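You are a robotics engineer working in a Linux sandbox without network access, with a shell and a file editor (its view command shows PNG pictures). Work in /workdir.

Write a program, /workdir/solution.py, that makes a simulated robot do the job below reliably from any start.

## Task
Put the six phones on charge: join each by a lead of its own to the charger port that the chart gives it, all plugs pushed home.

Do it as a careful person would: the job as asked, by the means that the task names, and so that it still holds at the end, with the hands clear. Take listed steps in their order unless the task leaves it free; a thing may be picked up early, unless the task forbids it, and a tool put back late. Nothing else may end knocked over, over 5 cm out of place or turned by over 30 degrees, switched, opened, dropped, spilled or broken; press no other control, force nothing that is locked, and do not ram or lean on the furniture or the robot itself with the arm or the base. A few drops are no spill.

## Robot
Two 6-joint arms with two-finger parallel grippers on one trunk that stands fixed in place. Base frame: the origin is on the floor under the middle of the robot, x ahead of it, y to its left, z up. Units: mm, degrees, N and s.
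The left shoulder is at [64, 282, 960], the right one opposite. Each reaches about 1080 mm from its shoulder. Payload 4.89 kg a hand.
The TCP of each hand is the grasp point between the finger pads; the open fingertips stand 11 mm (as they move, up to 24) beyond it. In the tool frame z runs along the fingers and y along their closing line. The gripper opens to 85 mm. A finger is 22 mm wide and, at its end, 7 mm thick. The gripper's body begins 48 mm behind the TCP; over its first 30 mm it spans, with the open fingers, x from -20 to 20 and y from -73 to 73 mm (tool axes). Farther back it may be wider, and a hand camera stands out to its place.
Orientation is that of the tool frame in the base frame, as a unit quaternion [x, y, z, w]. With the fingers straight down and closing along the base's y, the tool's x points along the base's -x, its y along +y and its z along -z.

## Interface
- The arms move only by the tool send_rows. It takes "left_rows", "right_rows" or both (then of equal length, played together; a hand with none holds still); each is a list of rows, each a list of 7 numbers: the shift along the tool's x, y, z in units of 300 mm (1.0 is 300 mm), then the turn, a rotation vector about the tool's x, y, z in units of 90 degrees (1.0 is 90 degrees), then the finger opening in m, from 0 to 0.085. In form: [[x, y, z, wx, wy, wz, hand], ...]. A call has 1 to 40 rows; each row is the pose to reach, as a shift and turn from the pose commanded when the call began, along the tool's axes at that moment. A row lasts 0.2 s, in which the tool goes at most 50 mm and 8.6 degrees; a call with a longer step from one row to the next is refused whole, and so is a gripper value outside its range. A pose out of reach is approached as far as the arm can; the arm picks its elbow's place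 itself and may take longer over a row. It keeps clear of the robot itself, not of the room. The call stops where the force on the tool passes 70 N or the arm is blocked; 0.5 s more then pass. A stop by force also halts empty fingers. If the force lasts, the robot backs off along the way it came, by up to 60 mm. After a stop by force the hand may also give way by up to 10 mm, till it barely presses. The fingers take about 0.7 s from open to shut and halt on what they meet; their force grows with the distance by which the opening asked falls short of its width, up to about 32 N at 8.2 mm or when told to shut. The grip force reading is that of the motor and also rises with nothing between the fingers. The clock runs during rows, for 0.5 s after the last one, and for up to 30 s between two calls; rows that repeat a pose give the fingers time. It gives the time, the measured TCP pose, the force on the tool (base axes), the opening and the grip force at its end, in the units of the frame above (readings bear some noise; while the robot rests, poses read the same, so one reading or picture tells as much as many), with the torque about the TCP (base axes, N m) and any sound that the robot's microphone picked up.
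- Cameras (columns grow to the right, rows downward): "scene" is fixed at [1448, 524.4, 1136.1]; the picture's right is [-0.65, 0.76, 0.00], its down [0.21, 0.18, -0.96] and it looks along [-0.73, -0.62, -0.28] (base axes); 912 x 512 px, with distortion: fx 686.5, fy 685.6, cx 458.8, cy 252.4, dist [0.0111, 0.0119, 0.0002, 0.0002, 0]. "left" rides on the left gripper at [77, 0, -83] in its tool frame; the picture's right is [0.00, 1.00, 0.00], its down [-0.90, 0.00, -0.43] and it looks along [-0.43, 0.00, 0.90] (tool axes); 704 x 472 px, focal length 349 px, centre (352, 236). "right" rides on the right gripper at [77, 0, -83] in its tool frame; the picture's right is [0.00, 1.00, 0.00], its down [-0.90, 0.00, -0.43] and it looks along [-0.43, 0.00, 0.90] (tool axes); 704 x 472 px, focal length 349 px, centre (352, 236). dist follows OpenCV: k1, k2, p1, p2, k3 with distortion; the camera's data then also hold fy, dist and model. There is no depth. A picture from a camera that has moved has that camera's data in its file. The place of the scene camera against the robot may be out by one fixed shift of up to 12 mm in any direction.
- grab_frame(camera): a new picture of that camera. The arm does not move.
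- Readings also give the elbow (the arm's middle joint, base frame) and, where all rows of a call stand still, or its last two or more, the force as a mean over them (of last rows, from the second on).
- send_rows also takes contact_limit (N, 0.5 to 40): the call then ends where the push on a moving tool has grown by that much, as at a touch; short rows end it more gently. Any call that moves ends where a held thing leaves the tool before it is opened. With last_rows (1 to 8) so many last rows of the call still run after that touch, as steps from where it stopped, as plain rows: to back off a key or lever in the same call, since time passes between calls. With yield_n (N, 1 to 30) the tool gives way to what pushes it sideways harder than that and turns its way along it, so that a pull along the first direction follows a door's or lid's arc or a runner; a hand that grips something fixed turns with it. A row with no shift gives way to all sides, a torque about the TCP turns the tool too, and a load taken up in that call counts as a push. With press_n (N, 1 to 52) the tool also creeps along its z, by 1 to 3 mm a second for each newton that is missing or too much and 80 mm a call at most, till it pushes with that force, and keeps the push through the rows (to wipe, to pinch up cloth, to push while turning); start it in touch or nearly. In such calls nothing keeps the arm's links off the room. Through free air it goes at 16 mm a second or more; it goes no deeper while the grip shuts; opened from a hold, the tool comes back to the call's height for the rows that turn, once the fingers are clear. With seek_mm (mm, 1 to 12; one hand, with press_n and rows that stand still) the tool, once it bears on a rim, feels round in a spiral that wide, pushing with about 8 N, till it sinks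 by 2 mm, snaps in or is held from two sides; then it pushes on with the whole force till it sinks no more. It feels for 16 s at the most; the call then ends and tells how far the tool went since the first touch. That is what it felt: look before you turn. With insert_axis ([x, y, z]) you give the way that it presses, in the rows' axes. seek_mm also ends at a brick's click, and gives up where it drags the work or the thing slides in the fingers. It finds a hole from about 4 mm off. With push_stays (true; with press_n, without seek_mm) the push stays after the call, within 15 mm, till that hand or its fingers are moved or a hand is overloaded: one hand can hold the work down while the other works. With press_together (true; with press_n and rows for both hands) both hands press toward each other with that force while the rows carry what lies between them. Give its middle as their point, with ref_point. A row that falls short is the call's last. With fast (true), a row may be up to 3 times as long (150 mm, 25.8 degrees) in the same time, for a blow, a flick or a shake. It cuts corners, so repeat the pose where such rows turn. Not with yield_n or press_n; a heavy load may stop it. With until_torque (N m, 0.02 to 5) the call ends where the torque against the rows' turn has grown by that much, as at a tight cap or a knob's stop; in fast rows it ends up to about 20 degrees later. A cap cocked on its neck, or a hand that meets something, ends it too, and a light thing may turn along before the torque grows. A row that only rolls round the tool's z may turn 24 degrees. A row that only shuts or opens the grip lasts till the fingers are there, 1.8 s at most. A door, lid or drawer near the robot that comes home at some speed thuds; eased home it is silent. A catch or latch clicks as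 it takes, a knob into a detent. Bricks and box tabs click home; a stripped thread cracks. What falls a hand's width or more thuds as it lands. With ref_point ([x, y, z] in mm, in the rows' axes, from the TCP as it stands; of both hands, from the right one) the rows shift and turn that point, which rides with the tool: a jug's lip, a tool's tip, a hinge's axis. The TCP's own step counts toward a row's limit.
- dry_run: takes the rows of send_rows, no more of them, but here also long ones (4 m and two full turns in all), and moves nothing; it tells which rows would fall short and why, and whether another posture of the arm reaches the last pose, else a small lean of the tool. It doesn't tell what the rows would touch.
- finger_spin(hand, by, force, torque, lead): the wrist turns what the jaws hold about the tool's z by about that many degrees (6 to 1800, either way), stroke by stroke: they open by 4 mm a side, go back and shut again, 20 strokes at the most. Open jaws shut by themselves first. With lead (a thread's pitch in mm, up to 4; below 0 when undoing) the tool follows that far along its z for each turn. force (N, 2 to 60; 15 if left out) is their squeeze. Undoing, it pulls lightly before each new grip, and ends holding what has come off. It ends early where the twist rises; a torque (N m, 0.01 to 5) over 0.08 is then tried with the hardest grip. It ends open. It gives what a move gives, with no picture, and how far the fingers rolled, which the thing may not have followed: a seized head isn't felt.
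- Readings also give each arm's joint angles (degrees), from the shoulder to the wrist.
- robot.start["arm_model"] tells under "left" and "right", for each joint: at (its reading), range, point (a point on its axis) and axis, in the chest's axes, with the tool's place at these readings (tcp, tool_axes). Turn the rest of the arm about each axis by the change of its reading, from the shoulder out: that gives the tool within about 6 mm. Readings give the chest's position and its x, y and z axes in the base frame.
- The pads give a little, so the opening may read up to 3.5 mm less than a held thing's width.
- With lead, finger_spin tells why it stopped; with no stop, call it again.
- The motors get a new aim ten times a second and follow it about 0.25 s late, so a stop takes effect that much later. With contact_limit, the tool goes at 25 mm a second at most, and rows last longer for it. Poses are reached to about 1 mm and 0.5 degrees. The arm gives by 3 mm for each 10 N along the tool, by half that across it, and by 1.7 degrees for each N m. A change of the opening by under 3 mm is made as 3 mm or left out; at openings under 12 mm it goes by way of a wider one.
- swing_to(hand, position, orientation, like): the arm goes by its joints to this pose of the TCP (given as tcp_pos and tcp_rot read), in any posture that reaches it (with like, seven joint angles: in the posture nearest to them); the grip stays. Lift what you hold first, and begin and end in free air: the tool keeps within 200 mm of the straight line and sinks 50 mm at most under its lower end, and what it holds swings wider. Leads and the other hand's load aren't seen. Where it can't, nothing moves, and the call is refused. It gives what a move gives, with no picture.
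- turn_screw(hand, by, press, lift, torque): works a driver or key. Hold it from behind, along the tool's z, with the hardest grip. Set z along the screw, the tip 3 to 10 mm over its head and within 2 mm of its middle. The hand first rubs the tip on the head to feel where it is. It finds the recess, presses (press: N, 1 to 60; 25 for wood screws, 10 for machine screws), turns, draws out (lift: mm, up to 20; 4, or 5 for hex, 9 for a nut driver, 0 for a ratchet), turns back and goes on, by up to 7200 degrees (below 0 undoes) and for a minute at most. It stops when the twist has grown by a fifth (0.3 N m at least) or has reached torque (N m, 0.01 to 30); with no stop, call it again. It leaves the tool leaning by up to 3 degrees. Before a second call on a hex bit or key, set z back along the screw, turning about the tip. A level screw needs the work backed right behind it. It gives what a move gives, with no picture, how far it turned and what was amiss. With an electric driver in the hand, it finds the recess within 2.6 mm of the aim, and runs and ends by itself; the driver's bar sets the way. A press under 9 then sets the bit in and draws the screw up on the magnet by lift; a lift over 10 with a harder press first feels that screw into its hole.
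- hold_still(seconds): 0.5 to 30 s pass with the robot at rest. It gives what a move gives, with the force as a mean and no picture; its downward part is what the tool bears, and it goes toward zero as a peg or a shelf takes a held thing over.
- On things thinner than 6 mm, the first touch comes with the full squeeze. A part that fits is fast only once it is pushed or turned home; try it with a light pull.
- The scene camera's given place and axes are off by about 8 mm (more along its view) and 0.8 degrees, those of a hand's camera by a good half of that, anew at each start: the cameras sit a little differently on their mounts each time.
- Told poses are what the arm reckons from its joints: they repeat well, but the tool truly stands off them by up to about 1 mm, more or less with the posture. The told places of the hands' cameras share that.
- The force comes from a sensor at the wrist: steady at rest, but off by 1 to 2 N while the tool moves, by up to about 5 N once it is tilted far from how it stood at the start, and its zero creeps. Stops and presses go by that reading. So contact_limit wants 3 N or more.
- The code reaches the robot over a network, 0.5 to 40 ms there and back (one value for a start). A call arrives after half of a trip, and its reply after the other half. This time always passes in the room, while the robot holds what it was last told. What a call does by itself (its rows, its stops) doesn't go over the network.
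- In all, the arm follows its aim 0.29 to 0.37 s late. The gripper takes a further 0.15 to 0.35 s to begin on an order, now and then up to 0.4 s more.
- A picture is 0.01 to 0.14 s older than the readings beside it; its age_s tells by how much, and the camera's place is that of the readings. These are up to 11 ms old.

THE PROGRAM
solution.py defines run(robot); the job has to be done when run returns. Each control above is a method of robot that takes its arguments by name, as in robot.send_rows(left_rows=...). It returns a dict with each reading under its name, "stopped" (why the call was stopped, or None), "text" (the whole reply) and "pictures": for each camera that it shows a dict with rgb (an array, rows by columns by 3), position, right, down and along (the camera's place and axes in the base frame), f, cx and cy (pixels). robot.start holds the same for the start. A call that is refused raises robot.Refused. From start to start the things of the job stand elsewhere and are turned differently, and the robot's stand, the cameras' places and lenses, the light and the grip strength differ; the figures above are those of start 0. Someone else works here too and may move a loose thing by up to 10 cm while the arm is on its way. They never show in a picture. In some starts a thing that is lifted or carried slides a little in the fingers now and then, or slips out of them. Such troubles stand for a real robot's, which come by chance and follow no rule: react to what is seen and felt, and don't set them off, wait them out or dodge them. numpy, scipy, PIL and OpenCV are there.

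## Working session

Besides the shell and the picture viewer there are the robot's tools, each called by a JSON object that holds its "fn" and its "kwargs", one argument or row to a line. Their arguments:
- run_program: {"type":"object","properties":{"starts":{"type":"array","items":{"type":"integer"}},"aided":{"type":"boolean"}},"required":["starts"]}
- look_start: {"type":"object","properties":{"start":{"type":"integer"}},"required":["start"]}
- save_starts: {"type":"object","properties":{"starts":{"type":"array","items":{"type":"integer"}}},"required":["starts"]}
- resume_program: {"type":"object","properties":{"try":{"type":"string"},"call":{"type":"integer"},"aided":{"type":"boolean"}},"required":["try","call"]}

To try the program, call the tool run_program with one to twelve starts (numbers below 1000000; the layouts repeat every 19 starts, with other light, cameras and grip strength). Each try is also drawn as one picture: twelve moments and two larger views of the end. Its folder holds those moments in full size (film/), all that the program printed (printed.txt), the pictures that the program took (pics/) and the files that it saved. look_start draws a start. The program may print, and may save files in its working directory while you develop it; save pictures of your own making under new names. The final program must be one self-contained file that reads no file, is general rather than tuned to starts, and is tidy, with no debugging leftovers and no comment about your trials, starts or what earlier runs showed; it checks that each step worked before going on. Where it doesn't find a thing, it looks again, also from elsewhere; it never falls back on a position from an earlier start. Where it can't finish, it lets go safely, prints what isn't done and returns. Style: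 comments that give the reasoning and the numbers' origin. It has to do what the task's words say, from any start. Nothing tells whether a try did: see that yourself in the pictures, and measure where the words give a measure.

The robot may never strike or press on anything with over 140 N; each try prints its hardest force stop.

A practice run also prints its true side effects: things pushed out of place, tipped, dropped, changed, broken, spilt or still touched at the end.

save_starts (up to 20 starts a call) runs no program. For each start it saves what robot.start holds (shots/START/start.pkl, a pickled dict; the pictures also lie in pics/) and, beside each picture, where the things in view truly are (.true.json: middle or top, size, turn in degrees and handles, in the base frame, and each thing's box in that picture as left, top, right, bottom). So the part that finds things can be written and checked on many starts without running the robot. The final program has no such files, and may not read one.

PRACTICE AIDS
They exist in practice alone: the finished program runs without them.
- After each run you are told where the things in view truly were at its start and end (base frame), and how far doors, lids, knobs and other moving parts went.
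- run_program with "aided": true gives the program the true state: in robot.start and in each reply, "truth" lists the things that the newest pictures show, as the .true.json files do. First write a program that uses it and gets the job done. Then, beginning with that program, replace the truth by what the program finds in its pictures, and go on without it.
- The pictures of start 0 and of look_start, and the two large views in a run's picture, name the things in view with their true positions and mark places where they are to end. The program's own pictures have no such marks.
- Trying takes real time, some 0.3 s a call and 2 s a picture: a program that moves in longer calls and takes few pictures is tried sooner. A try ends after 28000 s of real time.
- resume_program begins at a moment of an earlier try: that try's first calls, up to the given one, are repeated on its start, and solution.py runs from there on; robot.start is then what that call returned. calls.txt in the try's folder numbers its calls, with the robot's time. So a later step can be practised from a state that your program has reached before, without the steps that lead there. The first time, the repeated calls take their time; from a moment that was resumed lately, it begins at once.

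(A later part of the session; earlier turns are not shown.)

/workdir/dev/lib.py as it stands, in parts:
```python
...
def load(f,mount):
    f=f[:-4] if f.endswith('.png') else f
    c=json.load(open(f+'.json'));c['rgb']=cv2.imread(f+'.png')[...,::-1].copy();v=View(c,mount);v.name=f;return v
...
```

```bash
cd /workdir; cat src/10_base.py src/20_camera.py
```

```text
"""Put six phones on charge: each by a lead of its own, to the port that the chart names.

The right hand does the work.  It first looks at the station from several sides, works out from
those pictures how its camera really sits on its mount, and measures the table, the ports and the
phones' sockets.  Then it takes the leads one by one, wide plug first, and looks afresh before
every grasp and every insertion.  Units are mm, degrees and N; places are in the base frame.
"""
import itertools

import cv2
import numpy as np
from scipy.optimize import least_squares, linear_sum_assignment
from scipy.spatial.transform import Rotation
import sys, time, pickle  #D
np.set_printoptions(suppress=True, precision=1, linewidth=200)  #D
LOG = [None]  #D
def log(*a): print(*a, file=LOG[0])  #D

UP = np.array([0.0, 0.0, 1.0])

# The fingers, felt against the table: with a nearly shut grip their tips stand 24.8 mm beyond the
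# TCP and are 22 mm wide and 5.8 mm thick.
FINGER_LENGTH, FINGER_WIDTH, FINGER_THICK = 24.8, 22.0, 5.8


class Trouble(Exception):
    """A step did not work; the message says what was seen or felt."""


def direction(heading):
    """The level unit vector at this angle from the base's x."""
    return np.array([np.cos(np.radians(heading)), np.sin(np.radians(heading)), 0.0])


def wrapped(angle):
    return (angle + 180.0) % 360.0 - 180.0


def hand_frame(heading, pitch=0.0, roll=0.0):
    """Tool axes with the fingers down and the camera's side of the hand toward `heading`.

    Pitch tilts the fingers toward the heading, roll tilts them to the right of it.  At the
    working heading of about 90 degrees, a positive roll thus points them away from the robot.
    """
    ahead = direction(heading)
    upright = np.column_stack([ahead, np.cross(ahead, UP), -UP])
    return upright @ Rotation.from_euler('XY', [-roll, pitch], degrees=True).as_matrix()


class Hand:
    """One arm, moved through poses given in the base frame."""

    def __init__(self, robot, side):
        self.robot, self.side = robot, side
        self.read(robot.start)
        self.aim, self.aim_axes = self.pos, self.axes
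        self.opening = min(self.gap, 85.0)
        chest = np.array(robot.start['chest position'])
        self.shoulder = chest + np.array(robot.start['arm_model'][side]['point'][0])
        self.sounds = []

    def read(self, reply):
        self.pos = np.array(reply[self.side + '_tcp_pos'], float)
        self.axes = Rotation.from_quat(reply[self.side + '_tcp_rot']).as_matrix()
        self.force = np.array(reply[self.side + '_force'], float)
        self.gap = float(reply[self.side + '_finger_gap'])

    def reaches(self, pos, axes):
        """Whether the right arm gets to this pose.

        From the arm model: the wrist's last axis lies 242 mm behind the TCP, the arm's plane
        passes 133.8 mm beside it, a 100 mm link leads on to the forearm, and forearm and upper
        arm together span 817 mm.  A few mm are kept in hand, as a straight arm cannot push.
        """
        wrist = pos - 242.0 * axes[:, 2] - self.shoulder
        bearing = np.arctan2(wrist[1], wrist[0]) - np.arcsin(133.8 / np.hypot(*wrist[:2]))
        outward = direction(np.degrees(bearing))
        link = np.array([-axes[2, 2], axes[:, 2] @ outward])
        link *= 100.0 / np.linalg.norm(link)
        return np.hypot(wrist @ outward - link[0], wrist[2] - link[1]) < 810.0

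    def leaned(self, pos, heading, pitch=0.0, roll=0.0):
        """The wanted axes, with as much more roll as it takes to reach `pos`."""
        while roll < 50 and not self.reaches(pos, hand_frame(heading, pitch, roll)):
            roll += 2
        return hand_frame(heading, pitch, roll)

    def send(self, rows, **options):
        """Play rows of (place, axes, opening); tell whether they ran to their end."""
        table = []
        for pos, axes, opening in rows:
            shift = self.aim_axes.T @ (pos - self.aim) / 300.0
            turn = Rotation.from_matrix(self.aim_axes.T @ axes).as_rotvec(degrees=True) / 90.0
            table.append([*map(float, shift), *map(float, turn), float(opening) / 1000.0])
        reply = self.robot.send_rows(**{self.side + '_rows': table}, **options)
        self.read(reply)
        self.sounds += [line for line in reply['text'].splitlines() if line.startswith('heard')]
        self.aim, self.aim_axes, self.opening = rows[-1]
        log('   ', self.side[0], len(rows), 'aim', self.aim, 'at', self.pos, 'F', self.force, 'gap', self.gap, 't', reply['clock'], (reply['stopped'] or '')[:70], [l for l in reply['text'].splitlines() if l.startswith('heard')] or '')  #D
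        # Rows count from the commanded pose.  After a stop or a press that is only known from the
        # readings; otherwise it is nudged toward them, which evens out their 0.3 mm of scatter.
        lost = reply['stopped'] or 'press_n' in options or np.linalg.norm(self.pos - self.aim) > 3
        share = 1.0 if lost else 0.3
        error = Rotation.from_matrix(self.aim_axes.T @ self.axes).as_rotvec()
        self.aim = self.aim + share * (self.pos - self.aim)
        self.aim_axes = self.aim_axes @ Rotation.from_rotvec(share * error).as_matrix()
        return not reply['stopped']

    def travel(self, *legs, **options):
        """Go through the legs, each made by `leg`; tell whether no stop cut that short."""
        rows, pos, axes, opening = [], self.aim, self.aim_axes, self.opening
        for to, to_axes, to_opening, step, dwell in legs:
            to = pos if to is None else np.asarray(to, float)
            opening = opening if to_opening is None else to_opening
            turn = Rotation.from_matrix(axes.T @ (axes if to_axes is None else to_axes)).as_rotvec()
            count = int(max(1, np.ceil(np.linalg.norm(to - pos) / step),
                            np.ceil(np.degrees(np.linalg.norm(turn)) / 8.0)))
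            for share in np.arange(1, count + 1) / count:
                rows.append((pos + share * (to - pos),
                             axes @ Rotation.from_rotvec(share * turn).as_matrix(), opening))
            rows += [rows[-1]] * dwell
            pos, axes = rows[-1][:2]
        return all(self.send(rows[first:first + 40], **options)
                   for first in range(0, len(rows), 40))

    def move(self, *legs):
        """Like travel, through free air, where the last pose must be reached."""
        goal = [leg_[0] for leg_ in legs if leg_[0] is not None]
        if not self.travel(*legs) or (goal and np.linalg.norm(self.pos - goal[-1]) > 4):
            raise Trouble('the %s hand was held up at %s' % (self.side, self.pos.round()))

    def grip(self, opening):
        self.travel(leg(opening=opening))


def leg(pos=None, axes=None, opening=None, step=45.0, dwell=0):
    """A straight stretch: `step` mm a row, then `dwell` rows at rest, since the arm lags its aim
    by about two rows and would cut the corner.  What is not given stays as it is."""
    return pos, axes, opening, step, dwell


# --------------------------------------------------------------------------------- the camera

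class View:
    """One picture of the hand camera; `mount` is the shared correction of that camera's place."""

    def __init__(self, picture, mount):
        self.rgb = np.ascontiguousarray(picture['rgb'][..., :3])
        left, _, right = np.linalg.svd(np.column_stack(
            [picture['right'], picture['down'], picture['along']]))
        self.told_axes, self.told_pos = left @ right, np.array(picture['position'], float)
        self.focal = picture['f']
        # The told centre counts from the picture's corner, OpenCV from the first pixel's middle.
        self.centre = np.array([picture['cx'], picture['cy']]) - 0.5
        self.mount = mount

    @property
    def pos(self):
        return self.told_pos + self.told_axes @ self.mount[:3]

    @property
    def axes(self):
        return self.told_axes @ Rotation.from_rotvec(self.mount[3:]).as_matrix()

    def project(self, points):
        seen = (np.asarray(points, float) - self.pos) @ self.axes
        return self.focal * seen[..., :2] / np.maximum(seen[..., 2:], 1e-3) + self.centre

    def rays(self, pixels):
        flat = (np.asarray(pixels, float) - self.centre) / self.focal
        rays = np.concatenate([flat, np.ones_like(flat[..., :1])], -1) @ self.axes.T
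        return rays / np.linalg.norm(rays, axis=-1, keepdims=True)

    def clear_of_fingers(self):
        """Mask of the pixels that the fingers cover at no opening (they begin at row 275)."""
        mask = np.full(self.rgb.shape[:2], 255, np.uint8)
        outline = [[0, 385], [120, 350], [180, 270], [524, 270], [584, 350], [704, 385],
                   [704, 472], [0, 472]]
        return cv2.fillPoly(mask, [np.array(outline)], 0)

    def clear_of_open_fingers(self):
        mask = self.clear_of_fingers()
        mask[:, 255:450] = 255
        return mask

    def sample(self, points, image=None):
        """The picture (or a map made from it) as it shows on this grid of places."""
        image = self.rgb.astype(np.float32) if image is None else image
        return cv2.remap(image, self.project(points).astype(np.float32), None, cv2.INTER_LINEAR)


def grid(origin, across, along, columns, rows):
    """Places origin + column * across + row * along, as an array of rows by columns by 3."""
    return (np.asarray(origin, float) + np.asarray(columns)[None, :, None] * across
            + np.asarray(rows)[:, None, None] * along)


def tints(rgb):
    """Log brightness, blueness and greenness.  Shade changes only the first of them."""
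    red, green, blue = np.moveaxis(np.log(np.asarray(rgb, np.float32) + 6.0), -1, 0)
    return np.stack([(red + green + blue) / 3, blue - red, green - (red + blue) / 2], -1)


def calibrate(views, mount):
    """Correct `mount` in place, and return the places of the features that it was fitted to.

    The camera sits several mm off its told place, but a plug must meet its port within 1 mm.
    Two sight lines to the same feature must cross; with the hand turned differently between the
    pictures, that is true for only one shift and turn of the camera on its mount.
    """
    sift = cv2.SIFT_create(1500, 3, 0.012, 10, 1.6, True)
    features = [sift.detectAndCompute(cv2.cvtColor(view.rgb, cv2.COLOR_RGB2GRAY),
                                      view.clear_of_open_fingers()) for view in views]
    pairs = []
    for a, b in itertools.combinations(range(len(views)), 2):
        (points_a, marks_a), (points_b, marks_b) = features[a], features[b]
        if min(len(points_a), len(points_b)) >= 2:
            pairs += [[a, *points_a[best.queryIdx].pt, b, *points_b[best.trainIdx].pt]
                      for best, second in cv2.BFMatcher().knnMatch(marks_a, marks_b, k=2)
                      if best.distance < 0.78 * second.distance]
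    pairs = np.array(pairs).reshape(-1, 6)

    def sight_lines(sightings):
        origins, rays = np.empty((len(sightings), 3)), np.empty((len(sightings), 3))
        for index, view in enumerate(views):
            own = sightings[:, 0] == index
            origins[own], rays[own] = view.pos, view.rays(sightings[own, 1:])
        return origins, rays

    def misses(trial, chosen):
        """By how many pixels each pair of sight lines fails to cross."""
        mount[:] = trial
        (from_a, ray_a), (from_b, ray_b) = sight_lines(chosen[:, :3]), sight_lines(chosen[:, 3:])
        across_a, across_b = np.cross(from_b - from_a, ray_a), np.cross(from_b - from_a, ray_b)
        spread = np.sqrt((across_a ** 2 + across_b ** 2).sum(1)) + 1e-9
        return views[0].focal * (across_a * ray_b).sum(1) / spread

    # 8 mm and 1 degree on the mount can make 20 pixels; false matches drop out as the fit closes in.
    for limit in (20.0, 6.0, 2.5, 1.2):
        kept = pairs[abs(misses(mount.copy(), pairs)) < limit]
        if len(kept) < 60:
            raise Trouble('the pictures share too few features to calibrate the camera')
        mount[:] = least_squares(misses, mount.copy(), args=(kept,), loss='cauchy',
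                                 f_scale=limit / 4, x_scale=[1, 1, 1, 0.003, 0.003, 0.003]).x
    log('calibration', len(pairs), len(kept), mount[:3], np.degrees(mount[3:]) * 10, 'median px %.2f' % np.median(abs(misses(mount.copy(), kept))))  #D
    (from_a, ray_a), (from_b, ray_b) = sight_lines(kept[:, :3]), sight_lines(kept[:, 3:])
    normal = np.cross(ray_a, ray_b)
    square = (normal ** 2).sum(1)
    depth = (np.cross(from_b - from_a, ray_b) * normal).sum(1) / (square + 1e-12)
    # Sight lines less than 15 degrees apart tell little of the depth.
    return (from_a + depth[:, None] * ray_a)[square > np.sin(np.radians(15)) ** 2]
```

```bash
cd /workdir; cat src/30_station.py src/40_plugs.py dev/collect.py dev/lib.py
```

```text
# -------------------------------------------------------------------------------- the station

# The furniture, measured with the calibrated camera.  Heights count from the table top, and
# "ahead" from the line of the phones' front ends toward the leads.
PHONE_PITCH, PHONE_WIDTH, PHONE_LENGTH, PHONE_TOP = 78.0, 66.5, 146.0, 75.0
SOCKET_SIZE, SOCKET_HEIGHT = (9.6, 3.8), 70.0
PORT_PITCH, PORT_SIZE, PORT_HEIGHT = 48.0, (13.4, 5.6), 27.0
CHARGER_AHEAD, CHARGER_LENGTH, CHARGER_TOP = 48.0, 298.0, 43.5
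USUAL_TABLE = 740.0  # a work table's height: for the first rough look, until it is measured


def wood_tint(tint):
    """The commonest tint among these pixels: that of the table, which fills most of them."""
    tint = tint.reshape(-1, 3)
    wood = np.median(tint, 0)
    for reach in (0.3, 0.15, 0.1):
        near = np.hypot(*(tint[:, 1:] - wood[1:]).T) < reach
        wood = np.median(tint[near], 0) if near.any() else wood
    return wood


def find_rack(view, table):
    """Middle of the phones' front line and the heading in which their sockets face, or None.

    Seen from above, the rack is a comb: six bars that are not wood, with wood between them.
    """
    step = 2.0
    below = np.append(view.pos[:2], table + PHONE_TOP)
    columns, rows = np.arange(-400, 400, step), np.arange(-400, 160, step)
    comb = np.zeros((int(PHONE_LENGTH / step) + 7, int(6 * PHONE_PITCH / step) + 1), np.float32)
    across = (np.arange(comb.shape[1]) * step) % PHONE_PITCH - PHONE_PITCH / 2
    bars = abs(across) < PHONE_WIDTH / 2
    comb[3:-4, bars] = 1
    comb = np.where(comb > 0, 1 / comb.sum(), -1 / (comb == 0).sum()).astype(np.float32)
    best = (0.25, None)  # a rack in plain view scores over 0.5
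    wood = None
    for heading in np.arange(70.0, 110.5, 1.0):
        places = grid(below, direction(heading - 90), direction(heading), columns, rows)
        seen = view.sample(places, view.clear_of_open_fingers()) > 250
        tint = tints(view.sample(places))
        wood = wood_tint(tint[seen]) if wood is None else wood
        foreign = np.clip(np.hypot(*np.moveaxis(tint[..., 1:] - wood[1:], -1, 0)) / 0.3, 0, 1)
        scores = cv2.matchTemplate(np.where(seen, foreign, 0.5).astype(np.float32), comb,
                                   cv2.TM_CCORR)
        _, score, _, (column, row) = cv2.minMaxLoc(scores)
        if score > best[0]:
            best = (score, (places[row + comb.shape[0] - 4, column + comb.shape[1] // 2], heading))
    log('rack', best)  #D
    return best[1]


def find_hole(views, guess, heading, size, reach):
    """Middle of the dark opening of this size on an upright face near `guess`, and its contrast.

    Each picture is laid onto trial faces.  Only on the true one do they all show, at the same
    place, a box that is darker than each of its four borders.  `reach` bounds the search across,
    ahead and up.
    """
    step, border = 0.25, 1.5
    across, ahead = direction(heading - 90), direction(heading)
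    width, height, rim = (int(round(length / step)) | 1 for length in (*size, border))
    aside, above = (width + rim) // 2, (height + rim) // 2
    pad_x, pad_z = aside + rim, above + rim
    columns = np.arange(-int(reach[0] / step) - pad_x, int(reach[0] / step) + pad_x + 1) * step
    rows = np.arange(-int(reach[2] / step) - pad_z, int(reach[2] / step) + pad_z + 1) * step
    maps = [np.log(view.rgb.max(2).astype(np.float32) + 4) for view in views]
    best = (guess, 0.0)
    for depth in np.arange(-reach[1], reach[1] + step, step):
        places = grid(guess + depth * ahead, across, UP, columns, rows)
        total = 0
        for view, brightness in zip(views, maps):
            face = view.sample(places, brightness)
            box, upright, level = (cv2.blur(face, shape) for shape in
                                   ((width, height), (rim, height), (width, rim)))
            borders = np.array([np.roll(upright, aside, 1), np.roll(upright, -aside, 1),
                                np.roll(level, above, 0), np.roll(level, -above, 0)])
            total = total + (borders.mean(0) + borders.min(0)) / 2 - box
        total = total[pad_z:-pad_z, pad_x:-pad_x] / len(views)
        _, contrast, _, (column, row) = cv2.minMaxLoc(total)
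        if contrast > best[1]:
            best = (places[row + pad_z, column + pad_x], contrast)
    return best


def good_views(views, point, heading):
    """Those of the views that show an opening here from near by and from its front."""
    chosen = []
    for view in views:
        sight = view.pos - point
        column, row = view.project(point).round().astype(int)
        rows, columns = view.rgb.shape[:2]
        if (np.linalg.norm(sight) < 290 and sight @ direction(heading) > 0.4 * np.linalg.norm(sight)
                and 25 < column < columns - 25 and 15 < row < rows - 15
                and view.clear_of_open_fingers()[row + 5, column]):
            chosen.append(view)
    return chosen


class Station:
    """Charger and rack.  The origin is on the table, under the middle of the charger's face."""

    def __init__(self, origin, heading):
        self.origin, self.heading = np.asarray(origin, float), heading
        self.across, self.ahead = direction(heading - 90), direction(heading)
        self.cast = 1.0  # red over blue of a white thing in this camera's pictures

    @property
    def table(self):
        return self.origin[2]

    def at(self, across, ahead, height=0.0):
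        return self.origin + across * self.across + ahead * self.ahead + height * UP

    def local(self, points):
        return (np.asarray(points) - self.origin) @ np.column_stack([self.across, self.ahead, UP])

    def holds(self, points, margin=0.0):
        """Which of the points lie within `margin` of the charger, or of the rack with its phones.
        The shelf stands out 5 mm from under the phones, and 13 mm beside them."""
        across, ahead, height = np.moveaxis(self.local(points), -1, 0)
        return (((abs(across) < CHARGER_LENGTH / 2 + margin) & (ahead < margin)
                 & (height < CHARGER_TOP + margin))
                | ((abs(across) < 3 * PHONE_PITCH + 7 + margin) & (ahead < 5 - CHARGER_AHEAD + margin)
                   & (height < PHONE_TOP + margin)))

    def hides(self, eye, places):
        """Which of these places on the table the furniture hides from that eye."""
        rise = (eye - places) / (eye[2] - places[..., 2:])
        return np.any([self.holds(places + height * rise, 2.0) for height in (0, 20, 39, 55, 71)], 0)


# ---------------------------------------------------------------------------------- the leads

class Kind:
    """The shape of a plug, measured in close pictures; the widths agree with the grip's reading."""

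    def __init__(self, name, width, height, length, tip_width, tip_length):
        self.name, self.width, self.height, self.length = name, width, height, length
        self.tip_width, self.tip_length = tip_width, tip_length


WIDE, SMALL = Kind('wide', 16.0, 8.0, 24.0, 12.0, 9.0), Kind('small', 12.0, 7.0, 22.0, 8.3, 6.5)
SLEEVE_LENGTH, SLEEVE_WIDTH, CABLE_WIDTH = 10.0, 5.5, 3.6


class Plug:
    """A plug on the table.  `front` is the middle of its body's front face, where the metal tip
    begins; `heading` points from there back to its cable."""

    def __init__(self, kind, front, heading, white, score):
        self.kind, self.front, self.heading = kind, front, heading
        self.white, self.score = white, score

    def at(self, back, aside=0.0):
        return self.front + back * direction(self.heading) + aside * direction(self.heading - 90)

    @property
    def middle(self):
        return self.at(self.kind.length / 2)
    def __repr__(self): return '%s%s(%.1f,%.1f,%.0f q%.2f)' % (self.kind.name[0], 'bw'[int(self.white)], *self.front[:2], self.heading, self.score)  #D


def outline(kind, step, slant=(0.0, 0.0)):
    """A filter that answers 1 to this plug's outline and 0 to any even ground.

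    Rows run from the tip back along the cable.  Seen from aside, a plug shows its flanks too and
    looks wider and longer by its height times `slant` (less a little for its rounded edges).
    Also returned: the row of the body's front face.
    """
    fine = 0.25
    across, back = np.meshgrid(np.arange(-16, 16 + fine, fine), np.arange(-16, 46 + fine, fine))
    wider, longer = 0.4 * kind.height * np.abs(slant)
    shape = ((abs(across) < kind.width / 2 + wider) & (back > -longer)
             & (back < kind.length + longer))
    shape |= ((abs(across) < kind.tip_width / 2 + wider / 2) & (back > -kind.tip_length - longer / 2)
              & (back < 1))
    shape |= (abs(across) < SLEEVE_WIDTH / 2) & (back > 1) & (back < kind.length + SLEEVE_LENGTH)
    shape |= (abs(across) < CABLE_WIDTH / 2) & (back > 1)
    inward = cv2.distanceTransform(shape.astype(np.uint8), cv2.DIST_L2, 3) * fine
    outward = cv2.distanceTransform((~shape).astype(np.uint8), cv2.DIST_L2, 3) * fine
    # The outline tells most, so the body's core counts for less; the cable soon bends away.
    fade = np.clip((kind.length + 19 - back) / 9, 0, 1)
    inside = shape * np.where(inward < 2.5, 1.0, 0.5) * fade
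    outside = (~shape & (outward < 3.0)) * fade
    weights = (inside / inside.sum() - outside / outside.sum()).astype(np.float32)
    every = int(round(step / fine))
    weights = cv2.blur(weights, (every | 1, every | 1))[::every, ::every] * every ** 2
    return weights - weights.mean(), int(round(16 / step))


class Tabletop:
    """What one picture shows of the table in front of the station, as maps at 0.5 mm a cell."""

    STEP = 0.5

    def __init__(self, view, station):
        self.view, self.station = view, station
        self.height = station.table + 4.0  # half way up a plug
        self.origin = station.at(-330, -30, 4.0)
        places = grid(self.origin, station.across, station.ahead, np.arange(0, 720, self.STEP),
                      np.arange(0, 350, self.STEP))
        rgb = view.sample(places)
        self.seen = ((view.sample(places, view.clear_of_open_fingers()) > 250)
                     & ~station.hides(view.pos, places[::4, ::4]).repeat(4, 0).repeat(4, 1))
        # White, black and metal all lack the wood's yellow, so the share of it that is missing
        # in a cell tells how much of the cell is covered, however blurred the picture is.
        yellow = rgb[..., 0] - rgb[..., 2] * station.cast
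        bright = rgb.mean(2) + 1
        tint = tints(rgb[::4, ::4])
        wood = wood_tint(tint[self.seen[::4, ::4]])
        bare = (np.hypot(*np.moveaxis(tint[..., 1:] - wood[1:], -1, 0)) < 0.12) & self.seen[::4, ::4]
        bare = cv2.erode(bare.astype(np.uint8), np.ones((3, 3), np.uint8)).astype(np.float32)

        def of_bare_wood(values):
            """The values as the wood close by has them, in whatever shade lies there."""
            blurred = [cv2.GaussianBlur(layer, (0, 0), 3) + 0.01 * cv2.GaussianBlur(layer, (0, 0), 15)
                       for layer in (values[::4, ::4] * bare, bare)]
            usual = np.median(values[::4, ::4][bare > 0]) if bare.any() else 1.0
            return cv2.resize((blurred[0] + 1e-5 * usual) / (blurred[1] + 1e-5), values.shape[::-1])

        self.cover = np.clip(1.25 * (0.9 - yellow / np.maximum(of_bare_wood(yellow), 3)), 0, 1)
        self.cover[~self.seen] = 0.4
        self.shade = np.log(bright / of_bare_wood(bright))
        # The table's top is the hull of the wood; the dark floor beyond it is no plug.
        self.on_table = np.zeros(self.seen.shape, np.uint8)
        solid = cv2.findNonZero(cv2.erode(bare, np.ones((3, 3), np.uint8)).astype(np.uint8))
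        if solid is not None:
            cv2.fillConvexPoly(self.on_table, cv2.convexHull(solid) * 4, 1)
            self.on_table = cv2.dilate(self.on_table, np.ones((17, 17), np.uint8))

    def cells(self, points):
        offset = np.asarray(points) - self.origin
        return np.stack([offset @ self.station.across, offset @ self.station.ahead], -1) / self.STEP

    def read(self, layer, points):
        """A map's values at a grid of places."""
        return cv2.remap(layer.astype(np.float32, copy=False), self.cells(points).astype(np.float32),
                         None, cv2.INTER_LINEAR, borderMode=cv2.BORDER_REPLICATE)

    def as_seen(self, point):
        """Where a thing that is not on the table appears in the maps."""
        sight = point - self.view.pos
        return self.view.pos + sight * (self.height - self.view.pos[2]) / sight[2]

    def fit(self, middle, heading, kind, turns):
        """The best fit of a plug of this kind within 7 mm and these turns of a rough pose."""
        sight = middle - self.view.pos
        best = (-1.0, None, None)
        weights, front_row = outline(kind, self.STEP, [sight @ direction(heading + turn) / sight[2]
                                                       for turn in (-90, 0)])
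        columns = (np.arange(weights.shape[1] + 28) - weights.shape[1] // 2 - 14) * self.STEP
        rows = (np.arange(weights.shape[0] + 28) - front_row - 14) * self.STEP - kind.length / 2
        for turn in turns:
            places = grid(middle, direction(heading + turn - 90), direction(heading + turn),
                          columns, rows)
            scores = cv2.matchTemplate(self.read(self.cover, places), weights, cv2.TM_CCORR)
            _, score, _, (column, row) = cv2.minMaxLoc(scores)
            if score > best[0]:
                best = (score, places[row + front_row, column + weights.shape[1] // 2],
                        (heading + turn) % 360)
        score, front, heading = best
        # A black body may shine, so its round sleeve and cable are asked as well.
        spine = grid(front, direction(heading - 90), direction(heading), [-1, 0, 1],
                     np.arange(2, kind.length + 18))
        return Plug(kind, front, heading, np.median(self.read(self.shade, spine)) > -0.1, score)

    def plug_near(self, middle, heading, kinds=(WIDE, SMALL)):
        rough = max((self.fit(middle, heading, kind, range(-12, 13, 6)) for kind in kinds),
                    key=lambda plug: plug.score)
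        return self.fit(rough.middle, rough.heading, rough.kind, range(-4, 5))

    def plugs(self):
        """All that looks like a loose plug, the surest first."""
        cover = cv2.resize(self.cover, None, fx=0.5, fy=0.5, interpolation=cv2.INTER_AREA)
        weights, front_row = outline(Kind('either', 14.5, 7.5, 23.0, 10.0, 8.0), 1.0)
        headings, answers = np.arange(0, 360, 15), []
        for heading in headings:
            turn = cv2.getRotationMatrix2D((weights.shape[1] // 2, front_row + 11.5),
                                           float(self.station.heading - heading), 1.0)
            turn[:, 2] += 36 - np.array([weights.shape[1] // 2, front_row + 11.5])
            answers.append(cv2.filter2D(cover, -1, cv2.warpAffine(weights, turn, (73, 73))))
        best, which = np.max(answers, 0), np.argmax(answers, 0)
        best[~(self.seen & (self.on_table > 0))[::2, ::2]] = 0
        peaks = np.argwhere((best == cv2.dilate(best, np.ones((9, 9), np.uint8))) & (best > 0.27))
        found = []
        for row, column in sorted(peaks, key=lambda peak: -best[tuple(peak)])[:30]:
            middle = self.origin + column * self.station.across + row * self.station.ahead
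            if all(np.linalg.norm(middle - plug.middle) > 11 or plug.score < 0.6 for plug in found):
                found += [self.plug_near(middle, headings[which[row, column]] + flip)
                          for flip in (0, 180)]
        kept = []
        for plug in sorted(found, key=lambda plug: -plug.score):
            spine = np.array([plug.at(back) for back in (0, 11, 22)])
            if plug.score > 0.35 and all(
                    np.linalg.norm(spine - other.at(back), axis=1).min() > 9
                    for other in kept for back in (-4, 4, 12, 20, 28)):
                kept.append(plug)
        return kept


def run(robot):
    LOG[0] = open('log.txt', 'w', buffering=1)
    left, hand = Hand(robot, 'left'), Hand(robot, 'right')
    mount = np.zeros(6); truth = []
    def look():
        r = robot.grab_frame(camera='right'); truth.append(r.get('truth')); return View(r['pictures']['right'], mount)
    left.move(leg([520, 460, 1100]))
    hand.move(leg([min(hand.pos[0], 540), hand.pos[1], 1100]), leg([560, -130, 1100], hand_frame(135)), leg([780, -130, 1090], hand_frame(90, -10), dwell=1))
    views = [look()]
    c, heading = find_rack(views[0], USUAL_TABLE)
    u, n = direction(heading - 90), direction(heading)
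    face = np.array([*c[:2], USUAL_TABLE]) + CHARGER_AHEAD * n
    for a, b, z, turn, pitch, roll in [(70, 0, 210, 45, 0, 15), (-60, 0, 225, -10, -50, 0), (-100, 20, 200, -40, 0, -15), (-120, -10, 122, 0, -35, 0), (0, -10, 122, 0, -35, 0), (115, -10, 125, 0, -35, 0), (-10, 60, 260, 0, 10, 0),
        (-130, 10, 110, 0, 10, 0), (0, 10, 110, 0, 10, 0), (160, 10, 110, 0, 20, 0)]:
        p = face + a * u + b * n + z * UP
        hand.move(leg(p, hand.leaned(p, heading + turn, pitch, roll), dwell=1))
        views.append(look())
    pickle.dump(truth, open('truth.pkl', 'wb'))
import glob,json,os,sys
exec(''.join(open(f).read() for f in sorted(glob.glob('/workdir/src/*.py'))))
def load(f,mount):
    f=f[:-4] if f.endswith('.png') else f
    c=json.load(open(f+'.json'));c['rgb']=cv2.imread(f+'.png')[...,::-1].copy();v=View(c,mount);v.name=f;return v
def save(name,rgb): cv2.imwrite('/workdir/tmp/'+name,np.clip(rgb,0,255).astype('u1')[...,::-1] if rgb.ndim==3 else np.clip(rgb,0,255).astype('u1'))
```

```bash
cd /workdir; cat dev/mont.py dev/t_plug.py dev/t_arm.py dev/e8.py dev/base.py; ls runs/012_start0/pics; python dev/mont.py $(for s in 0 1 3 5; do ls runs/012_start$s/pics/*_right.png | sed -n '4p;9p'; done) -c 2 -s 0.9 -o tmp/m.png
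```

```text
import sys,cv2,numpy as np
def mont(files,out,cols=2,scale=1.0,crop=None,gamma=1):
    ims=[]
    for f in files:
        im=cv2.imread(f)
        im=(255*(im/255.)**gamma).astype("u1")
        if crop: im=im[crop[1]:crop[3],crop[0]:crop[2]]
        im=cv2.resize(im,None,fx=scale,fy=scale,interpolation=cv2.INTER_CUBIC if scale>1 else cv2.INTER_AREA)
        cv2.putText(im,f.split('/')[-1][:-4],(5,18),0,0.55,(0,255,255),1)
        ims.append(im)
    h=max(i.shape[0] for i in ims);w=max(i.shape[1] for i in ims)
    ims=[cv2.copyMakeBorder(i,0,h-i.shape[0],0,w-i.shape[1],0) for i in ims]
    while len(ims)%cols: ims.append(np.zeros_like(ims[0]))
    cv2.imwrite(out,np.vstack([np.hstack(ims[k:k+cols]) for k in range(0,len(ims),cols)]),[cv2.IMWRITE_JPEG_QUALITY,92])
if __name__=='__main__':
    import argparse
    a=argparse.ArgumentParser();a.add_argument('files',nargs='+');a.add_argument('-o',default='tmp/m.jpg');a.add_argument('-c',type=int,default=2);a.add_argument('-s',type=float,default=1);a.add_argument('--crop',type=int,nargs=4)
    a.add_argument("-g",type=float,default=1);a=a.parse_args();mont(a.files,a.o,a.c,a.s,a.crop,a.g)
exec(open('dev/lib.py').read())
LOG[0]=open('/dev/null','w');rows=[]
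for s in range(8):
    m=np.zeros(6);vs=[load(f,m) for f in sorted(glob.glob(f'runs/012_start{s}/pics/*_right.png'))[1:]]
    calibrate(vs[:8],m);c,h=find_rack(vs[0],740);c[2]=740;st=Station(c+direction(h)*47,h)
    top=vs[0].sample(grid(st.at(0,-6,CHARGER_TOP),st.across,st.ahead,np.arange(-130,130),np.arange(-25,0)));w=np.median(top.reshape(-1,3),0);st.cast=w[0]/w[2]
    T={tuple(t['centre']):t for tt in pickle.load(open(f'runs/012_start{s}/truth.pkl','rb')) if tt for t in tt if 'plug' in t['name']}
    for k in (7,8,9,10):
        t0=time.time();tt=Tabletop(vs[k],st);t1=time.time();P=tt.plugs();t2=time.time();line=''
        for p in P:
            c=p.at((p.kind.length-p.kind.tip_length)/2);t=min(T.values(),key=lambda t:np.linalg.norm(t['centre']-c));d=(c-t['centre'])
            if np.linalg.norm(d)>8: line+=' [%r]'%p;continue
            ok=t['name'].startswith(p.kind.name) and (('white' in t['name'])==p.white)
            line+=' %s%.2f(%.0f,%.0f,%.0f)'%('' if ok else 'WRONG',p.score,d@direction(p.heading-90),d@direction(p.heading),wrapped(p.heading-t['yaw']+90))
        print(s,k,'cast %.2f'%st.cast,len(P),line)
        if k==7 and s in(1,3,5,6): rows.append(np.hstack([255*tt.cover*(0.5+0.5*tt.on_table),128+120*tt.shade])[::-2,::2])
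print(t1-t0,t2-t1);save('m.jpg',np.vstack(rows))
exec(open('dev/lib.py').read())
S=np.array([60,-420,960.])
def skel(pos,axes):
    wrist=pos-242*axes[:,2]-S
    b=np.degrees(np.arctan2(wrist[1],wrist[0])-np.arcsin(133.8/np.hypot(*wrist[:2])));o=direction(b);l=direction(b+90)
    link=np.array([-axes[2,2],axes[:,2]@o]);link*=100/np.linalg.norm(link)
    r,z=wrist@o-link[0],wrist[2]-link[1];d=np.hypot(r,z)
    a=np.arctan2(z,r)+np.arccos(min(1,(425**2+d*d-392.2**2)/(2*425*d)))
    return S+7*l+425*(np.cos(a)*o+np.sin(a)*UP),S+7*l+r*o+z*UP,l,d
def dist(P,a,b,y0): return (P[1]-y0-(a*(P[0]-800)-0.27*(P[2]-1000)+b))/np.sqrt(1+a*a+.073)
def report(name,pos,pitch,roll,ch):
    while skel(pos,hand_frame(90,pitch,roll))[3]>810: roll+=2
    E,W,l,d=skel(np.array(pos),hand_frame(90,pitch,roll));k=(620-E[0])/(W[0]-E[0]);Q=E+k*(W-E)
    print(name,'roll',roll,'W',W,'dW %.0f'%dist(W,*ch),'forearm at x=620',Q,'d %.0f'%dist(Q,*ch))
for s,ch in [(5,(.05,-236,-124)),(6,(.09,-243,-171)),(2,(.12,-250,-171))]:
    print(s);y=ch[2]
    report('survey',np.array([960.8,y+52,850]),20,0,ch)
    report('survey2',np.array([800.8,y+52,850]),10,0,ch)
    for x in (677,833,911): report('phone',np.array([x,y+12,831]),0,0,ch)
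    report('red',np.array([983,y+17,822]),0,28,ch)
    for p in (0,10,20): report('port1 %d'%p,np.array([915,y+62,788]),p,0,ch)
def run(robot):
    A = Arm(robot, 'right')
    still = lambda n: [[0, 0, 0, 0, 0, 0, A.gap]] * n
    def press(tag, n=10, **kw):
        r = A.send(still(n), tag, press_n=20, insert_axis=list(A.R.T @ [0, -1, 0]), **kw); A.look(); return r
    def unload():
        A.rel([0, A.F[1] / 2.4, 0], step=3)
    A.go([850, -35, 850], frame(90), gap=22)
    f, yaw = truth_plug(A, 'small black plug', [888, -30])
    p, R = grasp_pose(f, yaw, 0, 0, 3, 22)
    A.go(p + [0, 0, 20], R); A.go(p + [0, 0, 0.2], R, hold=1); A.grip(0)
    off = A.R.T @ (f - A.p)
    A.rel([0, 0, 85]); A.look()
    R = frame(90)
    tgt = np.array([833.9, -125.4 + 6.5 + 3, 809.9]) - R @ off
    A.go(tgt + [0, 15, 10], R); A.go(tgt, R, hold=2); A.look()
    r = press('press')
    unload(); A.look()
    front = A.p + A.R @ off
    log('front', front)
    A.grip(24); A.look()
    R = rolled(90, 0, 28)
    off = np.array([-19.5, 0, 14.0])
    A.go(front - R @ off, R, hold=2, step=5); A.look()
    A.grip(0); A.look()
    off = A.R.T @ (front - A.p)
    A.rel([0, 25, 0], step=3); A.look()
    A.send(still(20), 'wait'); A.look()
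    tgt = front + [156, 6.5 + 3 + 2, 0] - R @ off
    A.go(tgt + [0, 15, 0], R); A.look(); A.go(tgt, R, hold=2); A.look()
    r = press('press')
    unload(); A.look()
    A.grip(24); A.look()
    A.go(A.p - 40 * R[:, 2]); A.look()
import numpy as np, cv2, time, sys
from scipy.spatial.transform import Rotation as Rot
np.set_printoptions(suppress=True, precision=2, linewidth=200)
LOG = open('log.txt', 'w', buffering=1)
def log(*a): print(*a, file=LOG)

def frame(yaw, pitch=0.0, roll=0.0):
    """tool x along heading yaw (deg), z down; pitch about tool y, roll about heading."""
    c, s = np.cos(np.radians(yaw)), np.sin(np.radians(yaw))
    R = np.array([[c, s, 0], [s, -c, 0], [0, 0, -1.0]])
    return R @ Rot.from_euler('x', roll, degrees=True).as_matrix() @ Rot.from_euler('y', pitch, degrees=True).as_matrix()

class Arm:
    def __init__(self, robot, name):
        self.robot, self.name = robot, name
        self.take(robot.start)
        self.gap = min(0.085, robot.start[name + '_finger_gap'] / 1000)
    def take(self, r):
        self.r = r
        self.p = np.array(r[self.name + '_tcp_pos'], float)
        self.R = Rot.from_quat(r[self.name + '_tcp_rot']).as_matrix()
        self.F = np.array(r[self.name + '_force'])
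    def send(self, rows, tag='', **kw):
        r = self.robot.send_rows(**{self.name + '_rows': rows}, **kw)
        self.take(r)
        extra = [l for l in r['text'].split('\n') if not l.startswith(('left', 'right_', 'chest', 'clock', 'right joints'))]
        log(self.name[0], tag, '->', self.p, 'F', self.F, 'T', r[self.name + '_ft_torque'], 'gap', r[self.name + '_finger_gap'], r[self.name + '_grasp_force'], 't', r['clock'], (r['stopped'] or '')[:50], [e[:200] for e in extra if not e.startswith('stopped')] or '')
        return r
    def rel(self, d, dR=np.eye(3), step=40, turn=8, hold=0, tag='', **kw):
        dp = self.R.T @ np.array(d, float)
        dr = Rot.from_matrix(dR).as_rotvec(degrees=True)
        n = int(max(1, np.ceil(np.linalg.norm(dp) / step), np.ceil(np.linalg.norm(dr) / turn)))
        rows = [list(dp * k / n / 300) + list(dr * k / n / 90) + [self.gap] for k in range(1, n + 1)]
        return self.send(rows + [rows[-1]] * hold, tag or 'rel %s' % np.array(d), **kw)
    def go(self, p, R=None, gap=None, fine=False, **kw):
        if gap is not None: self.gap = gap / 1000
        R = self.R if R is None else R
        r = self.rel(np.array(p) - self.p, self.R.T @ R, tag='go %s' % np.array(p, float), **kw)
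        if fine:
            for _ in range(2):
                if np.linalg.norm(np.array(p) - self.p) < 0.3: break
                r = self.rel(np.array(p) - self.p, self.R.T @ R, tag='  fine')
        return r
    def grip(self, gap):
        self.gap = gap / 1000
        return self.rel([0, 0, 0], tag='grip %g' % gap)
    def look(self):
        r = self.robot.grab_frame(camera=self.name)
        for t in r.get('truth', []):
            if 'plug' in t['name'] and np.linalg.norm(np.array(t['centre']) - self.p) < 45: log('   truth', t['name'], t['centre'], t['yaw'], t['tilt'], t['foot_top_z'])
        return r

def rolled(yaw, pitch, roll): return frame(yaw, pitch, -roll)
def grasp_pose(front, yaw, pitch, roll, s, gap, table=740.2):
    """front: middle of body's front face. s: fingertips' front corner behind it."""
    R, R0 = rolled(yaw, pitch, roll), rolled(yaw, 0, roll)
    t = (front[2] - table - (gap / 2 + 5.8) * abs(np.sin(np.radians(roll)))) / np.cos(np.radians(roll))
    c = front + R0[:, 0] * s + R0[:, 2] * t
    return c - R @ [-11, 0, 24.8], R
def truth_plug(A, name, near):
    r = A.look()
    t = min((t for t in r['truth'] if t['name'] == name), key=lambda t: np.linalg.norm(np.array(t['centre'][:2]) - near))
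    log(t); yaw = (t['yaw'] - 90) % 360; b = np.array([np.cos(np.radians(yaw)), np.sin(np.radians(yaw)), 0])
    wide = 'wide' in name
    f = np.array(t['centre']) - b * (7.5 if wide else 7.7); f[2] = 744 if wide else 743.5
    return f, yaw
000_left.json
000_left.png
000_right.json
000_right.png
000_scene.json
000_scene.png
004_right.json
004_right.png
006_right.json
006_right.png
009_right.json
009_right.png
011_right.json
011_right.png
014_right.json
014_right.png
016_right.json
016_right.png
018_right.json
018_right.png
021_right.json
021_right.png
023_right.json
023_right.png
025_right.json
025_right.png
028_right.json
028_right.png
```

View /workdir/tmp/m.png

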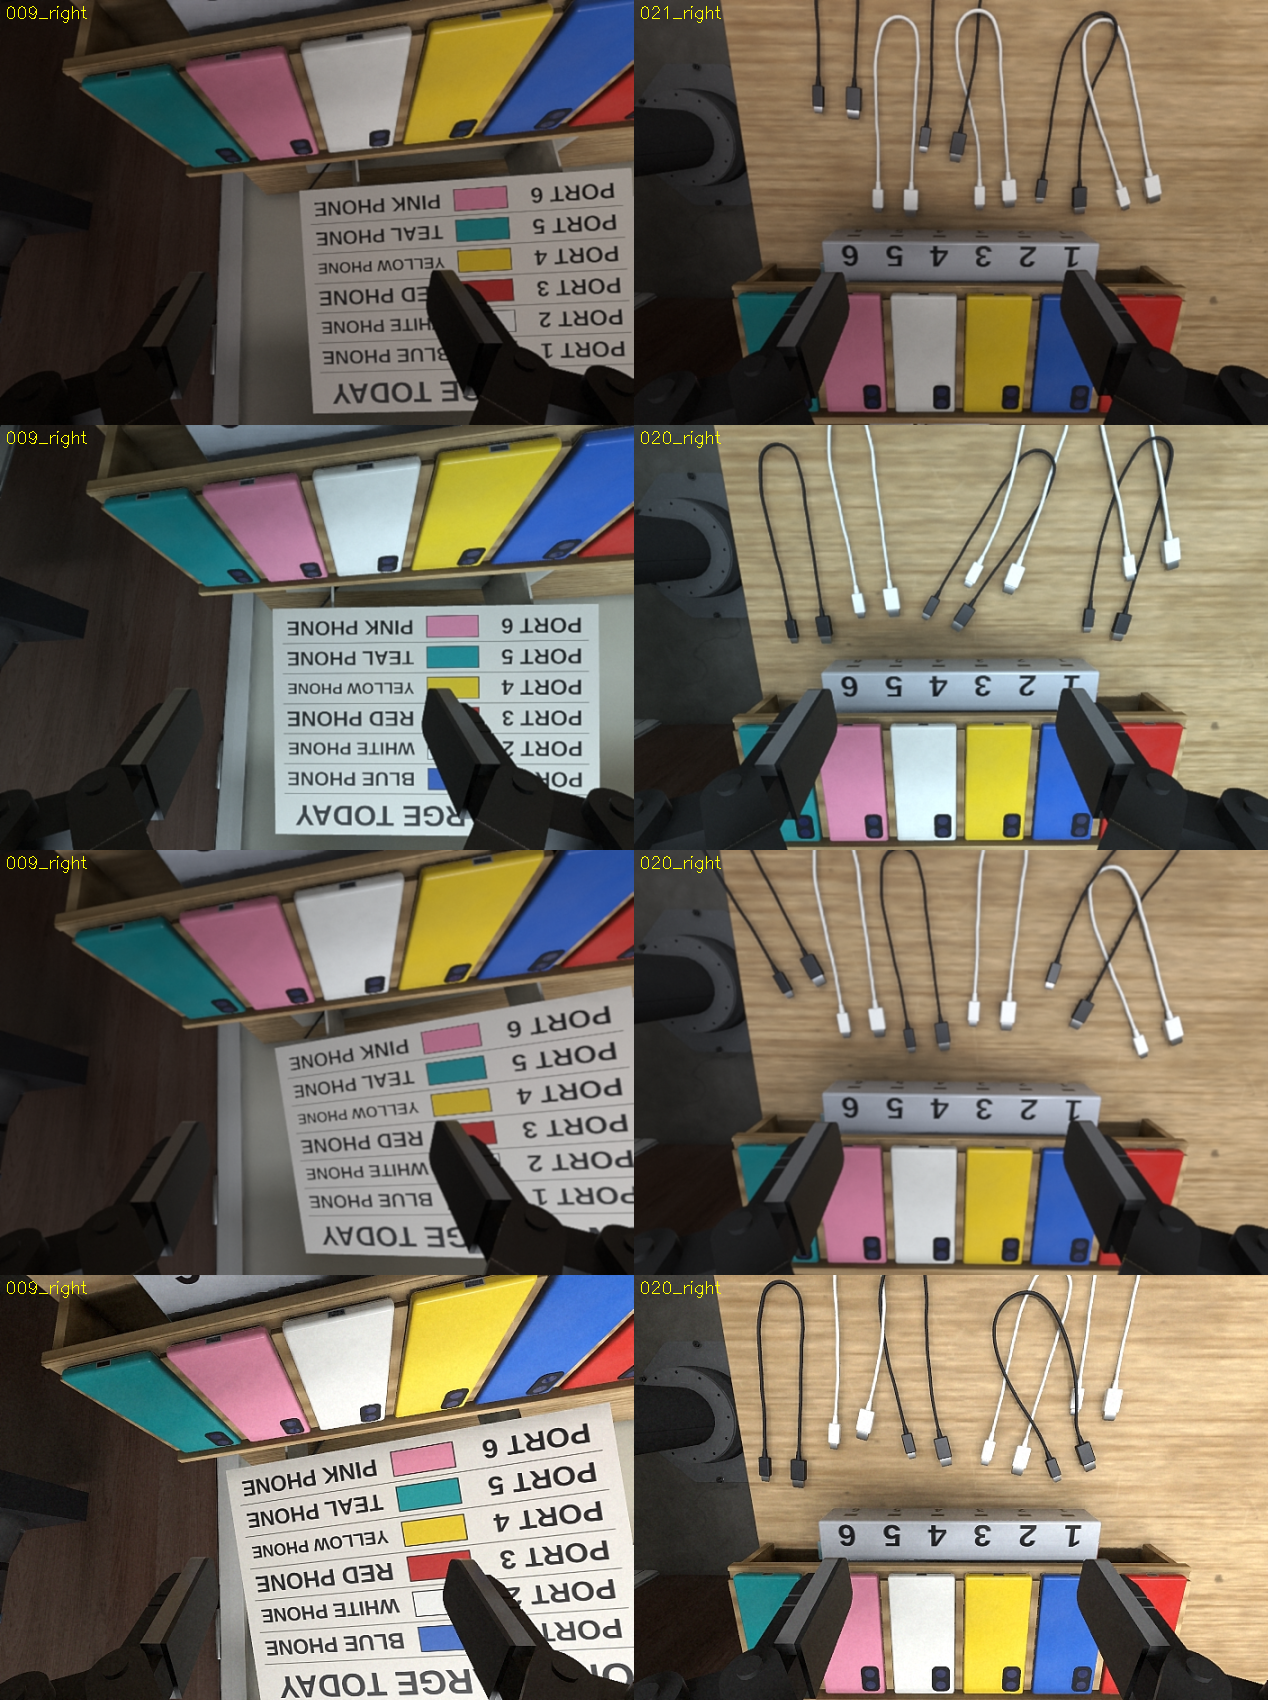

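```bash
cd /workdir; cat dev/fetch.py; timeout 300 python dev/fetch.py | tail -45; python - <<'E'
import json,glob
t=json.load(open(glob.glob('/workdir/shots/0/pics/*right*.true.json')[0]))
print(json.dumps(t)[:900])
S=set()
for f in glob.glob('/workdir/shots/*/pics/*.true.json'):
    t=json.load(open(f)); t=t if isinstance(t,list) else t.get('things',t)
    for x in t:
        if 'plug' in x['name']: S.add((x['name'].split()[0],round(x.get('tilt',-1)/5)*5))
print(S)
E
```

```text
import sys,json,glob; sys.path.insert(0,'dev')
from reach import *
def box(x,y,z0,z1): return [[a*x,b*y,z] for a in(-1,1) for b in(-1,0,1) for z in np.linspace(z0,z1,4)]
def hull(g): return np.array(box(11,g/2+13,-13,16)+box(14,g/2+35,-48,-13)+box(20,73,-78,-48)+box(40,45,-150,-78)+box(55,55,-300,-150))
FACE={0:-78,4:-168}
for s in range(19):
    seen={}
    for f in glob.glob(f'shots/{s}/pics/*.true.json'):
        d=json.load(open(f)); d=d if isinstance(d,list) else d.get('things',d)
        for t in d:
            if 'plug' in t['name']: seen[tuple(t['centre'])]=t
    L=sorted(seen.values(),key=lambda t:t['centre'][0])
    face=FACE.get(s,min(-78,min(t['centre'][1] for t in L if t['centre'][0]<940)-35))
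    line=''
    for t in L[-3:]:
        psi=(t['yaw']-90)%360;c=np.array(t['centre'])+5*np.array([np.cos(np.radians(psi)),np.sin(np.radians(psi)),0]);c[2]=740
        out=[]
        for side in (-1,1):
            best=None
            for phi in range(0,55,5):
                for beta in range(0,65,5):
                    h=psi-phi if side<0 else psi+phi+180
                    R=frame(h,beta);p=c-R@[-11,0,24.8]*(beta>0)-R@[0,0,24.8]*(beta==0)
                    if stretch(p,R,side)>812: continue
                    P=p+hull(36)@R.T
                    hit=((P[:,0]<1032)&(P[:,1]<face-42)&(P[:,2]<818))|((P[:,0]<947)&(P[:,1]<face+2)&(P[:,2]<786))|(P[:,2]<741)
                    if hit.any(): continue
                    cost=phi**2+0.5*beta**2
                    if best is None or cost<best[0]: best=(cost,phi,beta)
            out.append(best and best[1:])
        line+='  %s(%d,%d,%d) R%s L%s'%(t['name'][0],c[0],c[1],psi,*out)
    print(s,line)
0   w(932,-35,96) R(10, 20) L(10, 25)  s(982,-33,114) RNone L(10, 35)  w(1014,-21,110) RNone L(20, 45)
1   w(981,-84,80) R(10, 25) L(35, 55)  s(980,-17,106) R(30, 40) L(10, 35)  w(1023,-3,108) R(50, 50) L(20, 45)
2   w(908,-6,127) R(30, 25) L(0, 10)  s(980,-55,83) R(10, 30) L(30, 45)  w(1017,-59,83) R(20, 40) L(50, 55)
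3   w(928,8,68) R(0, 20) L(20, 30)  s(998,-27,117) RNone L(10, 40)  w(1032,-8,115) RNone L(25, 45)
4   w(911,-83,57) R(0, 0) L(35, 40)  s(1020,-180,94) RNone LNone  w(1058,-178,94) RNone LNone
5   s(920,48,86) R(10, 25) L(0, 15)  w(934,-11,114) R(25, 30) L(0, 20)  w(958,45,86) R(15, 35) L(15, 25)
6   s(917,17,91) R(10, 20) L(5, 15)  w(946,-76,86) R(0, 20) L(20, 40)  w(955,17,91) R(15, 35) L(15, 25)
7   w(939,6,95) R(10, 30) L(5, 25)  s(960,76,64) R(5, 35) L(30, 30)  w(994,59,64) R(15, 40) L(40, 40)
8   w(931,29,115) R(25, 40) L(0, 15)  s(976,-39,83) R(20, 25) L(25, 45)  w(1014,-44,83) RNone L(45, 50)
9   w(873,28,99) R(0, 10) L(0, 0)  s(1011,-48,88) RNone L(40, 50)  w(1049,-49,88) RNone LNone
10   w(925,-29,105) R(10, 25) L(5, 20)  s(976,-19,92) R(20, 35) L(15, 40)  w(1014,-18,92) R(35, 40) L(30, 50)
11   w(935,9,103) R(15, 35) L(0, 20)  s(978,4,83) R(15, 35) L(20, 45)  w(1016,0,83) R(25, 45) L(35, 50)
12   w(921,1,115) R(25, 25) L(0, 15)  s(972,17,120) R(45, 40) L(0, 25)  w(1005,36,120) RNone L(10, 30)
13   w(877,25,78) R(0, 10) L(0, 0)  s(975,-52,78) R(10, 25) L(35, 40)  w(1013,-60,78) RNone LNone
14   w(921,0,92) R(10, 20) L(5, 20)  s(973,15,77) R(15, 30) L(25, 40)  w(1010,6,77) R(20, 45) L(40, 45)
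15   w(906,37,107) R(15, 30) L(5, 5)  s(972,45,104) R(35, 40) L(10, 25)  w(1009,54,104) R(50, 55) L(15, 35)
16   w(947,-32,85) R(10, 20) L(15, 35)  s(980,-19,94) R(20, 40) L(15, 40)  w(1017,-16,94) R(40, 40) L(30, 50)
17   w(926,-37,80) R(0, 15) L(15, 30)  s(965,35,62) R(5, 30) L(35, 35)  w(998,17,62) R(5, 40) L(45, 50)
18   w(909,55,107) R(15, 35) L(0, 5)  s(997,-48,90) RNone L(30, 50)  w(1036,-48,90) RNone LNone
{"time_s": 0.0, "things": [{"name": "white charging lead", "centre": [959.0, 71.0, 743.0], "corners": [[947.0, 146.0, 742.0], [922.0, 138.0, 743.0], [976.0, -18.0, 743.0], [1009.0, -4.0, 744.0]], "top_z": 745.0, "box": [546, 328, 611, 360]}, {"name": "wide white plug", "centre": [1016.0, -26.0, 744.0], "size": [16.0, 8.0, 33.0], "yaw": -160.0, "tilt": 90, "foot_top_z": [740.0, 748.0], "box": [470, 374, 490, 386]}, {"name": "small white plug", "centre": [985.0, -38.0, 743.0], "size": [12.0, 7.0, 28.0], "yaw": -156.0, "tilt": 90, "foot_top_z": [740.0, 747.0], "box": [467, 360, 482, 370]}, {"name": "black charging lead", "centre": [918.0, 75.0, 743.0], "corners": [[918.0, 148.0, 744.0], [889.0, -8.0, 743.0], [931.0, -17.0, 744.0], [947.0, 147.0, 745.0]], "top_z": 745.0, "box": [512, 311, 617, 348]}, {"name": "wide black plug", "centre": [933.0, -40.0, 744.0], "size": [16.0, 8.0, 33.0], "yaw
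{('wide', 90), ('wide', 85), ('small', 90), ('small', 85)}
```

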